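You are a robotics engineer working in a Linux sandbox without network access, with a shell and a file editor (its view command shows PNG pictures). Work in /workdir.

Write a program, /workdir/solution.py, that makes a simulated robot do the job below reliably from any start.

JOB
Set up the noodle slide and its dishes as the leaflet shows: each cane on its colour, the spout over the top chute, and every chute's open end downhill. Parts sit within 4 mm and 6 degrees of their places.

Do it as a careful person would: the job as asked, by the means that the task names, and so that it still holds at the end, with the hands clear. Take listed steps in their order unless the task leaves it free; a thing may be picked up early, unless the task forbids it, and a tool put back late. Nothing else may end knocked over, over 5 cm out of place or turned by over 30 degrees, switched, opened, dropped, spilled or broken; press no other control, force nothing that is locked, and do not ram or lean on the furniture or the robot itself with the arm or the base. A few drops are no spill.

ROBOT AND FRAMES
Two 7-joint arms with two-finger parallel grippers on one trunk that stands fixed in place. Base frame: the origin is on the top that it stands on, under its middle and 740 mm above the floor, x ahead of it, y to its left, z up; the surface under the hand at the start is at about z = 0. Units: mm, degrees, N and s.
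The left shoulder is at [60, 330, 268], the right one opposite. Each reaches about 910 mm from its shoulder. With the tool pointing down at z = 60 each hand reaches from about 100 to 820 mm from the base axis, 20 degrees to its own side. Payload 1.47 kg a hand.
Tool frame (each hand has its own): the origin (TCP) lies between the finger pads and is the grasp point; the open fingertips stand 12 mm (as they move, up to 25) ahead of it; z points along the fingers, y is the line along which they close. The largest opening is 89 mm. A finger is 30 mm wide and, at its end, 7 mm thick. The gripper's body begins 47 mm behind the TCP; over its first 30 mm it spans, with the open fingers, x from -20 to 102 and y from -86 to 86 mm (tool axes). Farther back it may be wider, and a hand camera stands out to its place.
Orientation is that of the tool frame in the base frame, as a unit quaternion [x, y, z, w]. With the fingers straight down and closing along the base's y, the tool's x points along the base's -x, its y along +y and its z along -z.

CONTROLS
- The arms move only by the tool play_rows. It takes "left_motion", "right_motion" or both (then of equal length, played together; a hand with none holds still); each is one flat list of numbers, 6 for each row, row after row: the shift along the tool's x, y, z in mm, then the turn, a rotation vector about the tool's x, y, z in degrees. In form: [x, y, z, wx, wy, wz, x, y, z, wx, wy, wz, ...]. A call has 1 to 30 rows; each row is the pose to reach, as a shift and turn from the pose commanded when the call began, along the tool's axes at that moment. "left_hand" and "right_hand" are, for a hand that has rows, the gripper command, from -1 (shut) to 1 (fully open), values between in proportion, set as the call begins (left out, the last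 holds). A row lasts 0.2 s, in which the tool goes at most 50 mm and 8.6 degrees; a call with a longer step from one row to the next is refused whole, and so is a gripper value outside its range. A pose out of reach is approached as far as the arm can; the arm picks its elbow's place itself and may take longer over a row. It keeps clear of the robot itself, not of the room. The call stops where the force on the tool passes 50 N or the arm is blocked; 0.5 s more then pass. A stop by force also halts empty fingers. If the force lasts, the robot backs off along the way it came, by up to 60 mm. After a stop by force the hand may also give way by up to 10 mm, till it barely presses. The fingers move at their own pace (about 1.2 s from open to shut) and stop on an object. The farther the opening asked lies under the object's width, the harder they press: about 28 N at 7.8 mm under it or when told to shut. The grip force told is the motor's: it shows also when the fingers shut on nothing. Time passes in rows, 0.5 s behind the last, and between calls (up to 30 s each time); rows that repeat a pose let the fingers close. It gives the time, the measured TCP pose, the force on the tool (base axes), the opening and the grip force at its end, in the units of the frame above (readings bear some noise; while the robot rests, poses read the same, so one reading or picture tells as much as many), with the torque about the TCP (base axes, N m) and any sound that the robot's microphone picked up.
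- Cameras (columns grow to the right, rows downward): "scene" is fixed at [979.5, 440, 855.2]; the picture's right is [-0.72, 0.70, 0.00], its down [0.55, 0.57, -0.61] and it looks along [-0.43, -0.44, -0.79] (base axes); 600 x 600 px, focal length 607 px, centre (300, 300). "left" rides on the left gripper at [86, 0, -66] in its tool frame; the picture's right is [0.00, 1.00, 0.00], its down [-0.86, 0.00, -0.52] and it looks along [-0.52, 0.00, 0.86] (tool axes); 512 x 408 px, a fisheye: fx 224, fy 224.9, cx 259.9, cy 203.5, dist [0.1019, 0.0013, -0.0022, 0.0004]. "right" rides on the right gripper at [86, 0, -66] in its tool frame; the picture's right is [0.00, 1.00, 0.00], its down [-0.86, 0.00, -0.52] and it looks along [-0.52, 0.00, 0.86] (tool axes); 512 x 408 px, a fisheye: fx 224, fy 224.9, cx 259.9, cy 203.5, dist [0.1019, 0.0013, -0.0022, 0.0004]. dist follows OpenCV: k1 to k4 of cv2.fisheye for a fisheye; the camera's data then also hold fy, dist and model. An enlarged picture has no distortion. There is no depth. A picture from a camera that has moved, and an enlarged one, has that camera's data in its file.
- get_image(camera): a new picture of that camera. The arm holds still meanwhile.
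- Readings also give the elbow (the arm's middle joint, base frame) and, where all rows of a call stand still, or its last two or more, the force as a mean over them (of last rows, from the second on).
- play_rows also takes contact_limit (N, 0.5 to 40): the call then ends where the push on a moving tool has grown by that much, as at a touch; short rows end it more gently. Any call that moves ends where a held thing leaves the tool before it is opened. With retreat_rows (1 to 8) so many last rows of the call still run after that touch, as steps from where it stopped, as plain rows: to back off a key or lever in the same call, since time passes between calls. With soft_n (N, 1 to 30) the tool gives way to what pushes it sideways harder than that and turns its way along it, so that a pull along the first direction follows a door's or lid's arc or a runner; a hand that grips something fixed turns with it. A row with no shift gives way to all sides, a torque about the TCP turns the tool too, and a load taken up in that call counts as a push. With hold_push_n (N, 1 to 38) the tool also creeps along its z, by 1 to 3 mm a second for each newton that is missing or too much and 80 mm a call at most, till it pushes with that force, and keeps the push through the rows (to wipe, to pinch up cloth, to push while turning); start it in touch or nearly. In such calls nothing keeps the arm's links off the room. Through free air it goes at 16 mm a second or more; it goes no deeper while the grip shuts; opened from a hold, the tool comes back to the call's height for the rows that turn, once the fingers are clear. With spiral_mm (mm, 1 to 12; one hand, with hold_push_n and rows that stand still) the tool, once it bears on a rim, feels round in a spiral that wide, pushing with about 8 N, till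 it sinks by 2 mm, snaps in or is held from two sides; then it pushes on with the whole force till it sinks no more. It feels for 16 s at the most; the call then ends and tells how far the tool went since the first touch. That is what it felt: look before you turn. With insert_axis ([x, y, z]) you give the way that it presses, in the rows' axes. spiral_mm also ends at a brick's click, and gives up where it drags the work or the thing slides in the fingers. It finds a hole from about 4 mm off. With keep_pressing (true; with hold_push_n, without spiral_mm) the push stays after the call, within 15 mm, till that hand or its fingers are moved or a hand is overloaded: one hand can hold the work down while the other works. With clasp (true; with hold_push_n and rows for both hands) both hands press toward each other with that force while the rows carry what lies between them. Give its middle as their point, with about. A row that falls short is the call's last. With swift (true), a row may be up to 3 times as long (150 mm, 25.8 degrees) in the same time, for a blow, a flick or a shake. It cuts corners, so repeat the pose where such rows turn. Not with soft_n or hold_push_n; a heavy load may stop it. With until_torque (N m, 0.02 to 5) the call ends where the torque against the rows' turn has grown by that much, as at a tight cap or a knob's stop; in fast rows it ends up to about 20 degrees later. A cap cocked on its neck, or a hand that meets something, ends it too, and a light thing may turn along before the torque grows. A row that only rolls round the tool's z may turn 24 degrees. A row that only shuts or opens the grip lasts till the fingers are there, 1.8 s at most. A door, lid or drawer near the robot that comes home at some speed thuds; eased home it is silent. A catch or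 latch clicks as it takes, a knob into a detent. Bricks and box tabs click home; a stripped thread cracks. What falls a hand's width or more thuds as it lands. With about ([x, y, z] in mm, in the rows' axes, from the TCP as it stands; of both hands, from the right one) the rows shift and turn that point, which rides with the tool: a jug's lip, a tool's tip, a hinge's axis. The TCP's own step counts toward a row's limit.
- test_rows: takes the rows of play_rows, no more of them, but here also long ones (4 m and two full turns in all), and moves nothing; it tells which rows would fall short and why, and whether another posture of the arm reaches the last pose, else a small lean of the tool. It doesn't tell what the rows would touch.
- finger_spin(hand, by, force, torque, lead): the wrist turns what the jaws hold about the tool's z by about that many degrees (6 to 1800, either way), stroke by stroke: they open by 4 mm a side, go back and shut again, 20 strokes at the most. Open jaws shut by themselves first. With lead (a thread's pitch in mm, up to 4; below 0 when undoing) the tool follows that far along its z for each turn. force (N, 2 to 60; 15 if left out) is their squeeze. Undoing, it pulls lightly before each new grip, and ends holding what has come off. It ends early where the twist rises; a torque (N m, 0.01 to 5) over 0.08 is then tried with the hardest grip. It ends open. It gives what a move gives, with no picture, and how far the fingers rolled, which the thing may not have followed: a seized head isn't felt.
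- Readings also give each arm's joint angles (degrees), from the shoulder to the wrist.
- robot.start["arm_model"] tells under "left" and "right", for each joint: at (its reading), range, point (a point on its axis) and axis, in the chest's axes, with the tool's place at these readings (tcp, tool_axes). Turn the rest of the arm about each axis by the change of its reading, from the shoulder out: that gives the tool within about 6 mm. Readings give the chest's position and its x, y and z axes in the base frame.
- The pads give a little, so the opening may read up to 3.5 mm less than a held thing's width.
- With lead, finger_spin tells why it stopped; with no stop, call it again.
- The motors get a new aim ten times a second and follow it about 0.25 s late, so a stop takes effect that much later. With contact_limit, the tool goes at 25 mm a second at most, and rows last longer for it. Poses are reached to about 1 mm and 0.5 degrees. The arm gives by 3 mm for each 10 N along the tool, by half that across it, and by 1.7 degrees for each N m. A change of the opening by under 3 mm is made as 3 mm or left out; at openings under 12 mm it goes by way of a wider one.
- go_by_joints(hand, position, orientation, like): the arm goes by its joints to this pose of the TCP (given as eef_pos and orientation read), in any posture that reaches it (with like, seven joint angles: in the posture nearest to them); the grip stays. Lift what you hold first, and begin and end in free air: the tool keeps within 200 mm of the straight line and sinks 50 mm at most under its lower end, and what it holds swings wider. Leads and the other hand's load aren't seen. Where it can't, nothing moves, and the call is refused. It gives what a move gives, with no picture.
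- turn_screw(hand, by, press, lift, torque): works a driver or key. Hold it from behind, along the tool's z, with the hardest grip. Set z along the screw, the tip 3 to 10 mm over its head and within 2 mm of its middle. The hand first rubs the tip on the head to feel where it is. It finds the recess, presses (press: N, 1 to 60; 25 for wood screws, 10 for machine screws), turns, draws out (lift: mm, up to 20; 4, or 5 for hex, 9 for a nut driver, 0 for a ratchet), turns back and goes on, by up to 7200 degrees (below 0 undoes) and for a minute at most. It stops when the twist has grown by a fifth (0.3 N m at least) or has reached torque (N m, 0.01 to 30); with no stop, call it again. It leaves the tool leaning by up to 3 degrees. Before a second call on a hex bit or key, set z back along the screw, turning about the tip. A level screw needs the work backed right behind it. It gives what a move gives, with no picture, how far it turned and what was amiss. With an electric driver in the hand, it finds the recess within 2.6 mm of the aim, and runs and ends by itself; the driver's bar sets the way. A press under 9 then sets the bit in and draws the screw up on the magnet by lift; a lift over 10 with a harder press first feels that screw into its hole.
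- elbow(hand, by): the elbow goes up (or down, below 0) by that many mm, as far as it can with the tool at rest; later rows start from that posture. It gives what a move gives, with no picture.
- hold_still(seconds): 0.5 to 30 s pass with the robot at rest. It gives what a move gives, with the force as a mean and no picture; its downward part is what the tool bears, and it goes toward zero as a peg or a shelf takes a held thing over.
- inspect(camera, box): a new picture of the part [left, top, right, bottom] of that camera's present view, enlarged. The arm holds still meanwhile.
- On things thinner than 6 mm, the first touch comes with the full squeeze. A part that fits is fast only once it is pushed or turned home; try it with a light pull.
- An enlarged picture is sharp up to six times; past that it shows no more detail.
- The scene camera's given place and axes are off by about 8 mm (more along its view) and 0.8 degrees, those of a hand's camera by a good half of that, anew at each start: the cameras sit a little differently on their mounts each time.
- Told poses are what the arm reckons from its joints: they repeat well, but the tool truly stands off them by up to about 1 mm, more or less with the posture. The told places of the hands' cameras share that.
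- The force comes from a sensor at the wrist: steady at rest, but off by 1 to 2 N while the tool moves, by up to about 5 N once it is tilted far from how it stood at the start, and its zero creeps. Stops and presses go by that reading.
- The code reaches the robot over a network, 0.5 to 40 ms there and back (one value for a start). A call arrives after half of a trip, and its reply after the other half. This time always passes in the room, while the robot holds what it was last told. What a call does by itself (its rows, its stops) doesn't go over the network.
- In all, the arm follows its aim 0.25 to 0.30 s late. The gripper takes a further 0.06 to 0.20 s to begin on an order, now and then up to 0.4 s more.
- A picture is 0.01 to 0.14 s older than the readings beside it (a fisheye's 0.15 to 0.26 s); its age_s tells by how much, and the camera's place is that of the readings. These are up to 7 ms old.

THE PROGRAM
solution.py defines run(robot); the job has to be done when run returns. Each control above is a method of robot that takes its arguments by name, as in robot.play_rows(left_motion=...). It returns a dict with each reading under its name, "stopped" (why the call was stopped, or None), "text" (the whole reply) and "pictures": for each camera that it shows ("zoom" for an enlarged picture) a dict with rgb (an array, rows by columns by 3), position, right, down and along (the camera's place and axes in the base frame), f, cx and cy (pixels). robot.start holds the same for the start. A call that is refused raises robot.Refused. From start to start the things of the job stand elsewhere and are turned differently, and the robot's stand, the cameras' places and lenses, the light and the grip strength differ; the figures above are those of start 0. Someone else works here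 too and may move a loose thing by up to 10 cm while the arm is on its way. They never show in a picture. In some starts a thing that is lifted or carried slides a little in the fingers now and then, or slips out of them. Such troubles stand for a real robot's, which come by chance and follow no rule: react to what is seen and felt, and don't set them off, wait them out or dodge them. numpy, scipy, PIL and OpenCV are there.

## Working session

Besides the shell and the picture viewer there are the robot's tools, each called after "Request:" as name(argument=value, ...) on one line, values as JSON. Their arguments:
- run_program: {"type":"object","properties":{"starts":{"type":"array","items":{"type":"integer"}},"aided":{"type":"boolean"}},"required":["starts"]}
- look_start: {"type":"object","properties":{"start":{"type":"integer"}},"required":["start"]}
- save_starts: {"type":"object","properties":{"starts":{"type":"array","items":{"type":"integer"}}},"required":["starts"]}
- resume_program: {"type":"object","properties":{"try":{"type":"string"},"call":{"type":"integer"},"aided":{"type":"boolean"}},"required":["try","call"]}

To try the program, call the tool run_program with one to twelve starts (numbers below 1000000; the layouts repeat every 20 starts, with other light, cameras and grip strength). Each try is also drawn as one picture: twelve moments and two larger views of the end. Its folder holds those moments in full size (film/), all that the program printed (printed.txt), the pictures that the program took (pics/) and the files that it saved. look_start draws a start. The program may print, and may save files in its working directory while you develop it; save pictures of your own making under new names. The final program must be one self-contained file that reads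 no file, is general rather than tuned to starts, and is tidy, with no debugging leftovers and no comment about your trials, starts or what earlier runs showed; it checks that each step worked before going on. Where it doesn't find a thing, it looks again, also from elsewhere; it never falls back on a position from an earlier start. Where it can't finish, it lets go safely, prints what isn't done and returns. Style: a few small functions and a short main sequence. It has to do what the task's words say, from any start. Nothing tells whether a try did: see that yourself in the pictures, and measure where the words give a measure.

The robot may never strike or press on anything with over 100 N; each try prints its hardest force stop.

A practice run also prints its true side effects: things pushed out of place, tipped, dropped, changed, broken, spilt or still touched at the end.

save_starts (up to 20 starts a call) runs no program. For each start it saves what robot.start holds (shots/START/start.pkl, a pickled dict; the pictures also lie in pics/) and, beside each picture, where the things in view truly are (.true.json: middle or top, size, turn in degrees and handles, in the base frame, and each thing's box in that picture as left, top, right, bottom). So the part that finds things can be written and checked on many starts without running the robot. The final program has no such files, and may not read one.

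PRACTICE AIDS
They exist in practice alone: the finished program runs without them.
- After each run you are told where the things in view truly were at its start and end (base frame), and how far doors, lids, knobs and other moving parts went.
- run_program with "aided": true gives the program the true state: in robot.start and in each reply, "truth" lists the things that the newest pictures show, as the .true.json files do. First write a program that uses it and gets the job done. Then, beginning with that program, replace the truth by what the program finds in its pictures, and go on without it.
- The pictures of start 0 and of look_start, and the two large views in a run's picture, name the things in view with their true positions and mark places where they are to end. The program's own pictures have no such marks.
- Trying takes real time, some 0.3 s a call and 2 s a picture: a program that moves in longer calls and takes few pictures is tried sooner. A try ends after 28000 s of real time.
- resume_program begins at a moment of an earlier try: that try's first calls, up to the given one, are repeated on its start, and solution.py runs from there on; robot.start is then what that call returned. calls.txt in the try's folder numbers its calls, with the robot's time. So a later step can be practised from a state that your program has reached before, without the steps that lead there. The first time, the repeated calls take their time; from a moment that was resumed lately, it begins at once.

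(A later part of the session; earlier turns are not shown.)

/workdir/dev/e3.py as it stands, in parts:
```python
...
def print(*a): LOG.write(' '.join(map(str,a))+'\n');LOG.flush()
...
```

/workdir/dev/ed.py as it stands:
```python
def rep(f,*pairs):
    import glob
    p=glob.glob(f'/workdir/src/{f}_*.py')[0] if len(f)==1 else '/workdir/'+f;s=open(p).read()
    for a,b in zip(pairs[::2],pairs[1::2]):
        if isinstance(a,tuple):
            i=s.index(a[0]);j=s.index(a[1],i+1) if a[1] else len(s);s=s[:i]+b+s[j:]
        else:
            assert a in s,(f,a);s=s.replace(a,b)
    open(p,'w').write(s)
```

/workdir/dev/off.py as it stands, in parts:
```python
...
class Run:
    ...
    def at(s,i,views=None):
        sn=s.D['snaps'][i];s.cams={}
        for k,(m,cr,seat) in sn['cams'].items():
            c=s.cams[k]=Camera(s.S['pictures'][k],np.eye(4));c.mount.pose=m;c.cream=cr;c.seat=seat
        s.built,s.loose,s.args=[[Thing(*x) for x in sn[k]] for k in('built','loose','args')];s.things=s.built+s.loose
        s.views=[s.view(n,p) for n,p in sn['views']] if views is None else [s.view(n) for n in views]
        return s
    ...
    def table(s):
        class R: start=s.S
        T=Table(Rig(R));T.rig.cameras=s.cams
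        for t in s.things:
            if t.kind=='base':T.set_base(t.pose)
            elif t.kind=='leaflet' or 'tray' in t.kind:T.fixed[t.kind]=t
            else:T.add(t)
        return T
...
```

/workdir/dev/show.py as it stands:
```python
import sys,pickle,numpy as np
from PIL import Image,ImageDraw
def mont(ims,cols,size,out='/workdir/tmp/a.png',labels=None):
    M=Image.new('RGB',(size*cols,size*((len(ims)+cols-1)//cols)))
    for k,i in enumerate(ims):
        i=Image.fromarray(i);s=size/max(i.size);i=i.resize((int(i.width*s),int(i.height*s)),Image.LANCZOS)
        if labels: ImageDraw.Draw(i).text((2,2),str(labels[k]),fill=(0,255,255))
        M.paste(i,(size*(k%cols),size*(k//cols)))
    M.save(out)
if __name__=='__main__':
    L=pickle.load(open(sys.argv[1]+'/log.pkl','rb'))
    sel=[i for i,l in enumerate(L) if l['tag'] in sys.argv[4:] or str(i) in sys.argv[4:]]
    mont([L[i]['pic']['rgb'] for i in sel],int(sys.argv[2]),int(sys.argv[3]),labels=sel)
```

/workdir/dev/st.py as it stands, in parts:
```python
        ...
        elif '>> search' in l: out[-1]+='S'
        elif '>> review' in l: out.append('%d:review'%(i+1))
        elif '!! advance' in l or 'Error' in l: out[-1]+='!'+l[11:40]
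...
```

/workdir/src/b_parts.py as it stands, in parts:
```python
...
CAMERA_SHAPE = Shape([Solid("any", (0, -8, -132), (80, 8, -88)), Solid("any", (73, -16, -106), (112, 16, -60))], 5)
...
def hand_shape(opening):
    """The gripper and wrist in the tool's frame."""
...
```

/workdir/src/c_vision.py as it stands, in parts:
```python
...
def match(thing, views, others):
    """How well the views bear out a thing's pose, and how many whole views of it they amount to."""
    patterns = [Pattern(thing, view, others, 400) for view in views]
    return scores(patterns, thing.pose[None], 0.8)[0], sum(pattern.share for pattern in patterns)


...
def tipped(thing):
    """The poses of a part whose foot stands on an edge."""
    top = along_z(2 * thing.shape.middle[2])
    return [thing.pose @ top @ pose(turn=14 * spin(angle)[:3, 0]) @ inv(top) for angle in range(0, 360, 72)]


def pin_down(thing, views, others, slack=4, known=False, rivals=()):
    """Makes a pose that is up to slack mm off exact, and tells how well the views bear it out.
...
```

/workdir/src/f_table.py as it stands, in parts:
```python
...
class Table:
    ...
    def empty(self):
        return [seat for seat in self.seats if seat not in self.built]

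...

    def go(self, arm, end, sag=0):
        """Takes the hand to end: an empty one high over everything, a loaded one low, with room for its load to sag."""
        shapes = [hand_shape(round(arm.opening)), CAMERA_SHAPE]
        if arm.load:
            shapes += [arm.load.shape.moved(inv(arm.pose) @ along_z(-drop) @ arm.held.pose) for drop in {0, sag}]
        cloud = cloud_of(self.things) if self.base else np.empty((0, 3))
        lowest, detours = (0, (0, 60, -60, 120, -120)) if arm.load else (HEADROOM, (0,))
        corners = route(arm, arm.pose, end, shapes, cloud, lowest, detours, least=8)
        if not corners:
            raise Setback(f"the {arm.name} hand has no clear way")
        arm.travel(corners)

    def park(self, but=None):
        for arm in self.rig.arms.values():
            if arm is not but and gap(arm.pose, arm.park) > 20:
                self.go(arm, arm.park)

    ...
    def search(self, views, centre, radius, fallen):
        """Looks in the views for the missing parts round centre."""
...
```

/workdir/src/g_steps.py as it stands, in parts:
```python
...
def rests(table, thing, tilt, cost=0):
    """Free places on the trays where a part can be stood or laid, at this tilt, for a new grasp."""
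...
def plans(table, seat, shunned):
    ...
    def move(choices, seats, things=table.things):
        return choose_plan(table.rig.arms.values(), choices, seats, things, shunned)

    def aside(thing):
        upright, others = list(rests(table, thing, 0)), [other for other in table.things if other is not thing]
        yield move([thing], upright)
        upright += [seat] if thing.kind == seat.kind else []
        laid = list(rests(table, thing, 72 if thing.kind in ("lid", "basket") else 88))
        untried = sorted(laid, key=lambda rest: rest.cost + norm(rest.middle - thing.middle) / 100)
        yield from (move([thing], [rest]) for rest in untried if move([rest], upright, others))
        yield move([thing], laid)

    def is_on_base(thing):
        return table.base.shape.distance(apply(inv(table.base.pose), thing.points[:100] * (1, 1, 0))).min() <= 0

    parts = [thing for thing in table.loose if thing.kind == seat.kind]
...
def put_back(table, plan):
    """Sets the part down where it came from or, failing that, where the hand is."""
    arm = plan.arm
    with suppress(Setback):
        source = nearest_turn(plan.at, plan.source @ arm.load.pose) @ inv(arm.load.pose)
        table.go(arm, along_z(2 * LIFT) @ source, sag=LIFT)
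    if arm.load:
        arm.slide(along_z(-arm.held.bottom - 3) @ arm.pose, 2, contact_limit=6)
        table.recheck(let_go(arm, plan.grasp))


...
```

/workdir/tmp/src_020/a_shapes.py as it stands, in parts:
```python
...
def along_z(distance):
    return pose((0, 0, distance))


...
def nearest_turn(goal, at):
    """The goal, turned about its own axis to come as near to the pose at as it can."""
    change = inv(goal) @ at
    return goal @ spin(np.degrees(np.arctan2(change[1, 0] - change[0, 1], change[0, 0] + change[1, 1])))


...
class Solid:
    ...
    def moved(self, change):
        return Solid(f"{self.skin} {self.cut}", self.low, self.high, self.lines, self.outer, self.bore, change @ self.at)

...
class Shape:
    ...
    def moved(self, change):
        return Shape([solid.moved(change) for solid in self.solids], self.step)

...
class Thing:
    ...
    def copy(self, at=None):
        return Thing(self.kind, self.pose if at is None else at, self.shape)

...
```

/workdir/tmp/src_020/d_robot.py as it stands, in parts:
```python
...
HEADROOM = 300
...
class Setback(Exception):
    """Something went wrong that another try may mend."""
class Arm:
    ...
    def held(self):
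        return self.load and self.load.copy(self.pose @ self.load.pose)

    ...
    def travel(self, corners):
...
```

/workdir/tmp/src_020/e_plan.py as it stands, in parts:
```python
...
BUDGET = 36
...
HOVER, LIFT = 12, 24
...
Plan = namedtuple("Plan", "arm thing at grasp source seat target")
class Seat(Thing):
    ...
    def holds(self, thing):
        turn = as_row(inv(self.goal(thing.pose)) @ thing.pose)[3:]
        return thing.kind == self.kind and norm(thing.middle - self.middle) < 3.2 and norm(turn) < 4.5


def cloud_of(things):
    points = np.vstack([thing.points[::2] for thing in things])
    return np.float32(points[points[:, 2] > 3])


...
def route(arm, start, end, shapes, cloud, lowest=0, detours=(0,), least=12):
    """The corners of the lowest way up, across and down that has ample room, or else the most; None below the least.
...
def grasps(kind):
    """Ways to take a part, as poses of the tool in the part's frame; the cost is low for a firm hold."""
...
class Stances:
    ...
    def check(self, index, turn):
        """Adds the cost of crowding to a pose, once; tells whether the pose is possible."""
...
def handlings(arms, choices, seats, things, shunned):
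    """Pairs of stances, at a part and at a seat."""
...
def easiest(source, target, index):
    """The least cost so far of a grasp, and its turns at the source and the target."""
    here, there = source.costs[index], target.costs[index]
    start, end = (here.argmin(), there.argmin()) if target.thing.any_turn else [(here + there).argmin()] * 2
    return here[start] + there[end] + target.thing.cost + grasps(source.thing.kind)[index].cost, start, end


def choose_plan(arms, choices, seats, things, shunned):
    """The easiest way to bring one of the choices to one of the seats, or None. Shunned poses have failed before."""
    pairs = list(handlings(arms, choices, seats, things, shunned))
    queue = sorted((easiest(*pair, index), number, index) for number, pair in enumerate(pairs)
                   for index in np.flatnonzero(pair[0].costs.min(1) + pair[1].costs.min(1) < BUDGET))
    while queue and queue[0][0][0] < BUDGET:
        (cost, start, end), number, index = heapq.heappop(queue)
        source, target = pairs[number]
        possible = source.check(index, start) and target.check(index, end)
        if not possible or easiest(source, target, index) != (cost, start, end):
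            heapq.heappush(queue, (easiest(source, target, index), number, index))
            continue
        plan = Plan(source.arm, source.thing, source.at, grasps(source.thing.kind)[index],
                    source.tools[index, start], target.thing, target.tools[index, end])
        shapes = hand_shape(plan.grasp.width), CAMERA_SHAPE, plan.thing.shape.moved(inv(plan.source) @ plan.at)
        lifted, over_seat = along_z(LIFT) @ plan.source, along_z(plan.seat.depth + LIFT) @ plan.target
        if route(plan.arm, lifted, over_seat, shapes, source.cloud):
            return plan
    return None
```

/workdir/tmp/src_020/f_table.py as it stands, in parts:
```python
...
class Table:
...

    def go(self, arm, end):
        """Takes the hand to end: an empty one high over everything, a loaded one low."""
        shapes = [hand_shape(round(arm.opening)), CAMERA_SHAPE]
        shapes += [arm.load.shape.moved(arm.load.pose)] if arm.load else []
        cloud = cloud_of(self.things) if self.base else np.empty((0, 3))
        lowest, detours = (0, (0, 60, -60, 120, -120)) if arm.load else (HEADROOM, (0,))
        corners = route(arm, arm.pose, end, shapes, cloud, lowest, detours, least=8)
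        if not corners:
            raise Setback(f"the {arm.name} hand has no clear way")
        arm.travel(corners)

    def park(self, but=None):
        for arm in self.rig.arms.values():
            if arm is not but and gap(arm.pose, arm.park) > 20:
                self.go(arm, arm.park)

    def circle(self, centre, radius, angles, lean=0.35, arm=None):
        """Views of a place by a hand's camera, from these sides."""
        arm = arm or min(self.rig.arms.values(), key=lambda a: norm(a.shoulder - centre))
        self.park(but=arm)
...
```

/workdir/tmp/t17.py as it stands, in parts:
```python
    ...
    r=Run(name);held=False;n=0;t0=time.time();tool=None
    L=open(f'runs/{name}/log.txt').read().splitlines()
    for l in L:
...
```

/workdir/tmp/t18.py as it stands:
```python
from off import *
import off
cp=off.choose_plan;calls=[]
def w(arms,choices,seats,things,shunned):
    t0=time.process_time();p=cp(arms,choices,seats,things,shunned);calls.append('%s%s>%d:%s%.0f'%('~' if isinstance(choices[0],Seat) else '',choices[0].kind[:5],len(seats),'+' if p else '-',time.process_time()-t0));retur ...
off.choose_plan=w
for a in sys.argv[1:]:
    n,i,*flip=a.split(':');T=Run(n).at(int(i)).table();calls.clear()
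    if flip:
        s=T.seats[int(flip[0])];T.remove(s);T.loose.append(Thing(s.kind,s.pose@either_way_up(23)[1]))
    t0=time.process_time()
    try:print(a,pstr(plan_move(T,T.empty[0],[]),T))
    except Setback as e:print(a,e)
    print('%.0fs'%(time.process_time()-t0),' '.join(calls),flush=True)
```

```bash
cd /workdir && ./py - <<'E'
from ed import rep
rep('e',('def choose_plan',None),'''def ranked_plans(pairs):
    """For each grasp that is possible at both stances of a pair, its plan; the easiest come first."""
    queue = sorted((easiest(*pair, index), number, index) for number, pair in enumerate(pairs)
                   for index in np.flatnonzero(pair[0].costs.min(1) + pair[1].costs.min(1) < BUDGET))
    while queue and queue[0][0][0] < BUDGET:
        (cost, start, end), number, index = heapq.heappop(queue)
        source, target = pairs[number]
        possible = source.check(index, start) and target.check(index, end)
        if possible and easiest(source, target, index) == (cost, start, end):
            yield Plan(source.arm, source.thing, source.at, grasps(source.thing.kind)[index],
                       source.tools[index, start], target.thing, target.tools[index, end])
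        else:
            heapq.heappush(queue, (easiest(source, target, index), number, index))


def has_route(plan, things):
    shapes = hand_shape(plan.grasp.width), CAMERA_SHAPE, plan.thing.shape.moved(inv(plan.source) @ plan.at)
    lifted, over_seat = along_z(LIFT) @ plan.source, along_z(plan.seat.depth + LIFT) @ plan.target
    return route(plan.arm, lifted, over_seat, shapes, cloud_of(thing for thing in things if thing is not plan.thing))


def choose_plan(arms, choices, seats, things, shunned):
    """The easiest way to bring one of the choices to one of the seats, or None. Shunned poses have failed before."""
    best = itertools.islice(ranked_plans(list(handlings(arms, choices, seats, things, shunned))), 25)
    return next((plan for plan in best if has_route(plan, things)), None)
''')
rep('g',('''        upright += [seat] if''','''    def is_on_base'''),'''        upright += [seat] if thing.kind == seat.kind else []
        laid = list(rests(table, thing, 72 if thing.kind in ("lid", "basket") else 88))
        laid.sort(key=lambda rest: rest.cost + norm(rest.middle - thing.middle) / 100)
        easiest_laying = move([thing], laid)
        if easiest_laying:
            yield from (move([thing], [rest]) for rest in laid[:24] if move([rest], upright, others))
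            yield easiest_laying

''')
E
sed -n '/^def plans/,/^def plan_move/p' src/g_*.py
cat > tmp/t19.py <<'E'
from off import *
import re
for name in sys.argv[1:]:
    r=Run(name);L=open(f'runs/{name}/log.txt').read()
    if '>> review' not in L:continue
    i=int(re.search(r'= pin_down s(\d+)',L[L.index('>> review'):])[1]);T=r.at(i).table();views=r.views;out=[]
    for seat in T.uppermost:
        seen=seat.copy();s=pin_down(seen,views,[t for t in T.things if t is not seat],rivals=tipped(seen))
        out.append('%s %.2f/%.2f%s'%(seat.kind[:3],match(seat,views,T.things)[0],s,'' if seat.holds(seen) else '!'))
    print(name,' '.join(out),flush=True)
E
(timeout 570 ./py tmp/t18.py 019_start19:305 019_start19:186 019_start19:200 020_start49:261:3 > tmp/o1.txt 2>&1 &); timeout 570 ./py tmp/t19.py $(cd runs; ls -d 019_* 020_* | grep -v "4[15]"); cat tmp/o1.txt
```

```text
def plans(table, seat, shunned):
    """Moves that help to fill the seat, best first, with None for those that can't be made.

    A part that can't go straight to its seat is stood or laid down in the open; so is one that is in the way.
    """
    def move(choices, seats, things=table.things):
        return choose_plan(table.rig.arms.values(), choices, seats, things, shunned)

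    def aside(thing):
        upright, others = list(rests(table, thing, 0)), [other for other in table.things if other is not thing]
        yield move([thing], upright)
        upright += [seat] if thing.kind == seat.kind else []
        laid = list(rests(table, thing, 72 if thing.kind in ("lid", "basket") else 88))
        laid.sort(key=lambda rest: rest.cost + norm(rest.middle - thing.middle) / 100)
        easiest_laying = move([thing], laid)
        if easiest_laying:
            yield from (move([thing], [rest]) for rest in laid[:24] if move([rest], upright, others))
            yield easiest_laying

    def is_on_base(thing):
        return table.base.shape.distance(apply(inv(table.base.pose), thing.points[:100] * (1, 1, 0))).min() <= 0

    parts = [thing for thing in table.loose if thing.kind == seat.kind]
    fallen = sorted((thing for thing in parts if thing.lean > 15 or is_on_base(thing)), key=lambda thing: -thing.lean)
    for thing in table.loose:
        yield from aside(thing) if is_on_base(thing) and thing not in parts else ()
    for thing in fallen:
        any_turn = [Seat(seat.kind, seat.pose, seat.depth, cost=4)] if seat.kind == "spout" and thing.lean > 15 else []
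        yield move([thing], [seat, *any_turn, *rests(table, thing, 0, 6)])
        yield from aside(thing)
    yield move(parts, [seat])
    for part in parts:
        for thing in sorted(table.loose, key=lambda thing: norm(thing.middle - part.middle)):
            yield from aside(thing) if norm(thing.middle - part.middle) < 170 and thing not in fallen else ()


def plan_move(table, seat, shunned):
019_start10 bas 0.80/0.82 cup 0.88/0.89 cup 0.83/0.85 lid 0.85/0.86 chu 0.73/0.74 chu 0.81/0.81 chu 0.78/0.78 spo 0.69/0.68
019_start13 bas 0.87/0.88 cup 0.90/0.91 lid 0.90/0.90 chu 0.86/0.86 chu 0.85/0.85 cup 0.90/0.89 chu 0.82/0.82 spo 0.79/0.79
019_start15 bas 0.86/0.86 cup 0.91/0.92 cup 0.88/0.88 lid 0.83/0.84 chu 0.85/0.86 chu 0.78/0.79 chu 0.79/0.79 spo 0.64/0.71
019_start16 bas 0.81/0.82 cup 0.88/0.87 cup 0.90/0.89 lid 0.90/0.92 chu 0.86/0.86 chu 0.72/0.73 chu 0.84/0.84 spo 0.75/0.74
019_start18 bas 0.78/0.78 cup 0.84/0.85! cup 0.86/0.86 lid 0.87/0.88 chu 0.82/0.83 chu 0.74/0.78 chu 0.82/0.82 spo 0.67/0.69
019_start19 bas 0.88/0.89 cup 0.91/0.92 cup 0.89/0.89 lid 0.89/0.91 chu 0.86/0.86 chu 0.81/0.83 chu 0.80/0.80 spo 0.79/0.80
019_start20 bas 0.81/0.80 cup 0.89/0.89 cup 0.89/0.90 lid 0.88/0.90 chu 0.86/0.87 chu 0.81/0.81 chu 0.82/0.83 spo 0.74/0.74
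020_start40 bas 0.81/0.81 cup 0.91/0.91 cup 0.88/0.88 lid 0.85/0.87 chu 0.82/0.83 chu 0.84/0.85 chu 0.75/0.74 spo 0.69/0.72
020_start42 bas 0.77/0.77 cup 0.78/0.79 cup 0.74/0.76! lid 0.74/0.73 chu 0.62/0.62 chu 0.60/0.60 chu 0.63/0.63 spo 0.65/0.65
020_start43 bas 0.82/0.83 cup 0.87/0.88 cup 0.91/0.91 lid 0.92/0.92 chu 0.83/0.84 chu 0.79/0.78 chu 0.82/0.83 spo 0.74/0.76
020_start44 bas 0.81/0.82 cup 0.91/0.91 cup 0.89/0.91 lid 0.87/0.89 chu 0.84/0.83 chu 0.76/0.76 chu 0.80/0.81 spo 0.76/0.77
020_start46 bas 0.81/0.82 cup 0.88/0.89! cup 0.88/0.90! lid 0.90/0.90 chu 0.82/0.82 chu 0.71/0.71 chu 0.81/0.82 spo 0.73/0.73
020_start47 bas 0.77/0.77 cup 0.88/0.89 cup 0.88/0.89 lid 0.88/0.90 chu 0.81/0.83 chu 0.77/0.78 chu 0.81/0.82 spo 0.72/0.73
020_start48 bas 0.86/0.86 cup 0.88/0.89 cup 0.86/0.87 lid 0.89/0.89 chu 0.87/0.87 chu 0.82/0.83 chu 0.75/0.76 spo 0.72/0.74
020_start49 bas 0.75/0.76 cup 0.88/0.88 cup 0.87/0.87 lid 0.85/0.85 chu 0.83/0.82 chu 0.75/0.76 chu 0.79/0.79 spo 0.70/0.71
019_start19:305 chute left w40/62 c3.8 [675. 175.  64.  -0.   0.] r104 -> [540. 172.  62.   0.   0.] r108 seat c0 lean 0 e0.0 c0.0 e0.0 c0.0
44s chute>1:-44 chute>4:+0
019_start19:186 blue cane right w24/46 c1.5 [319. 114.  82. -15.  13.] r273 -> [ 633. -225.   97.   13.  -15.] r68 seat c0 lean 0 e1.5 c0.0 e0.4 c0.0
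34s blue >6:-8 blue >5:-8 blue >31:-14 blue >1:+1
019_start19:200 chute left w40/50 c4.2 [539. 175.  63.   0.  -0.] r108 -> [675. 176.  62.   0.   0.] r104 seat c0 lean 0 e0.0 c1.6 e0.0 c1.2
38s blue >6:-9 blue >5:-7 blue >31:-10 blue >1:-8 chute>2:+3
020_start49:261:3 no hand can take it
160s cup>7:-1 cup>6:-1 cup>48:-155 cup>1:-0
```

```bash
cd /workdir && ./py - <<'E'
from ed import rep
rep('f',('    def go(self','    def park('),'''    def go(self, arm, end):
        """Takes the hand to end: an empty one high over everything, a loaded one low.

        A cane is held deep enough to slide far down in the fingers, and gets room for that where there is some.
        """
        def corners(loads, lowest=0, detours=(0, 60, -60, 120, -120)):
            cloud = cloud_of(self.things) if self.base else np.empty((0, 3))
            return route(arm, arm.pose, end, [hand_shape(round(arm.opening)), CAMERA_SHAPE, *loads], cloud, lowest, detours, 8)

        if arm.load:
            load, sagged = (arm.load.shape.moved(inv(arm.pose) @ along_z(-sag) @ arm.held.pose) for sag in (0, 12))
            way = ("cane" in arm.load.kind and corners([load, sagged])) or corners([load])
        else:
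            way = corners([], HEADROOM, (0,))
        if not way:
            raise Setback(f"the {arm.name} hand has no clear way")
        arm.travel(way)

''')
rep('g','''        source = nearest_turn(plan.at, plan.source @ arm.load.pose) @ inv(arm.load.pose)
        table.go(arm, along_z(2 * LIFT) @ source, sag=LIFT)
''','''        table.go(arm, along_z(2 * LIFT) @ nearest_turn(plan.at, plan.source @ arm.load.pose) @ inv(arm.load.pose))
''')
E
sed -n '/    def go(self/,/    def circle/p' src/f_*.py;  ./lq 020_start41 181 310 | cut -c1-200; ./lq 020_start46 128 160 | cut -c1-200; ./lq 020_start43 150 190 | cut -c1-200
```

```text
    def go(self, arm, end):
        """Takes the hand to end: an empty one high over everything, a loaded one low.

        A cane is held deep enough to slide far down in the fingers, and gets room for that where there is some.
        """
        def corners(loads, lowest=0, detours=(0, 60, -60, 120, -120)):
            cloud = cloud_of(self.things) if self.base else np.empty((0, 3))
            return route(arm, arm.pose, end, [hand_shape(round(arm.opening)), CAMERA_SHAPE, *loads], cloud, lowest, detours, 8)

        if arm.load:
            load, sagged = (arm.load.shape.moved(inv(arm.pose) @ along_z(-sag) @ arm.held.pose) for sag in (0, 12))
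            way = ("cane" in arm.load.kind and corners([load, sagged])) or corners([load])
        else:
            way = corners([], HEADROOM, (0,))
        if not way:
            raise Setback(f"the {arm.name} hand has no clear way")
        arm.travel(way)

    def park(self, but=None):
        for arm in self.rig.arms.values():
            if arm is not but and gap(arm.pose, arm.park) > 20:
                self.go(arm, arm.park)

    def circle(self, centre, radius, angles, lean=0.35, arm=None):
>> advance s54 call 184 <cup 
 PLAN right <cup [545.6 -234.4 7 0.3 0.1 -88.5] > w 46/68 seatc 0 src [545.8 -234.4 47.3 -0.3 -0.1 -65.1] roll 256 dst [580.2 -56 56.3 0 0 -63.8] roll 272
 = pin_down s57-58 <cup [545.6 -235.2 5.9 0.2 -0.3 -87.8] > v59,v60 3 -> 0.86
 = pin_down s59-60 <cup [545.7 -234.7 5.1 0.2 -0.2 -93.1] > v61 3 -> 0.85
!! advance it slipped out of the fingers
 = base s61 v62 moved [0.0, 0.0, -0.0] 0.92 0.60 0.85
>> search s62 call 218 v65,v66,v67,v68 [557.1 -178.4 0] 150
 + <cup [544 -238.8 6.8 1.7 4.3 157] > loose
>> advance s63 call 218 <cup 
 PLAN right <cup [562.7 -336.9 6.8 0 0.6 -90.4] > w 46/68 seatc 0 src [562.7 -336.4 47.1 -0 -0.6 -32.1] roll 212 dst [580.2 -56 56.3 0 0 -67.1] roll 275
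 = pin_down s66-67 <cup [566.3 -330.6 3.3 0.4 0.4 -90.9] > v69,v70 3 -> 0.59
>> recheck s68 call 223 <cup [562.7 -336.9 6.8 0 0.6 -90.4] >
 = pin_down s70-71 <cup [565.5 -344.8 17.5 0.3 6.6 -90.6] > v71,v72,v73 -> 0.20
!! advance it was not where it had been seen
 = base s73 v74 moved [-0.04, -0.01, -0.01] 0.92 0.60 0.86
>> search s74 call 251 v77,v78,v79,v80 [562.7 -336.6 0] 150
 + <cup [625.6 -258 7.2 -0.6 0.7 -89.5] > loose
>> advance s75 call 251 <cup 
 PLAN right <cup [625.6 -258 7.2 -0.6 0.7 -89.5] > w 46/68 seatc 0 src [625.1 -257.6 47.4 0.6 -0.7 133.2] roll 54 dst [580.2 -56 56.3 0 0 122.1] roll 86
 = pin_down s78-79 <cup [623.7 -261 4.3 -0.3 0.4 -86] > v81,v82 3 -> 0.81
 = pin_down s80-81 <cup [623.9 -259.8 5.9 -0.6 0.9 -89.1] > v83 3 -> 0.80
 = align s82-83 <cup [579.4 -54.9 36.5 0.8 0.6 -100.9] > v84,v85 3 -> 0.77
 = sink True
 = align s86-87 <cup [579.1 -56.4 16.3 0.6 0.9 -100.4] > v86,v87 -> 0.86
 + <cup [579.1 -56.4 16.3 0.6 0.9 -100.4] > BUILT [0.6 -1.1 0.3 -1 0.4 0]
 = base s88 v88 moved [-0.01, 0.06, 0.01] 0.90 0.61 0.87 0.88
>> advance s89 call 281 <cup 
 PLAN right <cup [544 -238.8 6.8 1.7 4.3 157] > w 46/68 seatc 0 src [545.2 -235.8 47 -1.7 -4.3 113.8] roll 79 dst [596.7 14.9 56.3 0 -0 -65.9] roll 279
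 = pin_down s92-93 <cup [544.3 -237.3 4.7 0.2 0.5 160.4] > v91,v92 3 -> 0.79
 = pin_down s94-95 <cup [544.8 -236.5 5.6 -0.3 0.8 159.5] > v93 3 -> 0.78
!! advance it slipped out of the fingers
 = base s96 v94 moved [-0.02, -0.01, 0.0] 0.88 0.60 0.87 0.87
>> search s97 call 310 v97,v98,v99,v100 [568.1 -125.3 0] 150
>> advance s30 call 131 <basin 
 PLAN right <basin [649.6 -254 8 -0.2 0.5 -92.9] > w 6/28 seatc 0 src [604.6 -247.8 50.7 0.2 -0.5 -97.4] roll 286 dst [634.8 -133.6 59 -0 0 20.9] roll 178
 = pin_down s33-34 <basin [649.9 -256.6 5.6 -0.3 1.6 -95.1] > v44,v45 3 -> 0.75
 = pin_down s35-36 <basin [650.8 -256 6.5 -0.7 0.7 -95.6] > v46 3 -> 0.78
 = align s37-38 <basin [620.4 -89.5 34.3 0.9 -0.8 22.2] > v47,v48 3 -> 0.82
 = sink True
 = align s41-42 <basin [619.1 -92 16.1 -0.1 0.1 24.1] > v49,v50 -> 0.77
 + <basin [619.1 -92 16.1 -0.1 0.1 24.1] > BUILT [0.1 -0.9 0.1 -0 0.1 0]
 = base s43 v51 moved [-0.04, 0.08, -0.01] 0.84 0.79
>> recheck s44 call 164 <spout [355 -300.1 -0.2 16.8 -3.7 -13.4] >
>> advance s38 call 153 <cup 
 PLAN right <cup [545.2 -314.5 6.4 0.3 0.4 -87.5] > w 46/68 seatc 0 src [545.4 -314.2 46.7 -0.3 -0.4 -51.9] roll 234 dst [554 -45.1 56.3 0 -0 146.2] roll 64
 = pin_down s41-42 <cup [544.8 -315.6 5.2 0.3 0.1 -86.5] > v47,v48 3 -> 0.89
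 = pin_down s43-44 <cup [544.9 -316 5.7 0.4 -0.3 -85.1] > v49 3 -> 0.89
 = align s45-46 <cup [554.7 -45 35.6 -0.1 0.8 113.8] > v50,v51 3 -> 0.78
 = sink True
 = align s49-50 <cup [554.5 -45.1 16.3 0.6 0.5 114.3] > v52,v53 -> 0.86
 + <cup [554.5 -45.1 16.3 0.6 0.5 114.3] > BUILT [-0.3 -0.5 0.3 0.2 -0.8 0]
 = base s51 v54 moved [0.02, -0.05, 0.03] 0.88 0.53 0.85 0.88
>> recheck s52 call 184 <spout [362.3 -297.8 -0.8 13.4 10.4 36.8] >
```

```bash
cd /workdir && ./py - <<'E'
from ed import rep
rep('f','''            return route(arm, arm.pose, end, [hand_shape(round(arm.opening)), CAMERA_SHAPE, *loads], cloud, lowest, detours, 8)
''','''            shapes = hand_shape(round(arm.opening)), CAMERA_SHAPE, *loads
            return route(arm, arm.pose, end, shapes, cloud, lowest, detours, least=8)
''')
E
./build
```

```text
1744 solution.py
```

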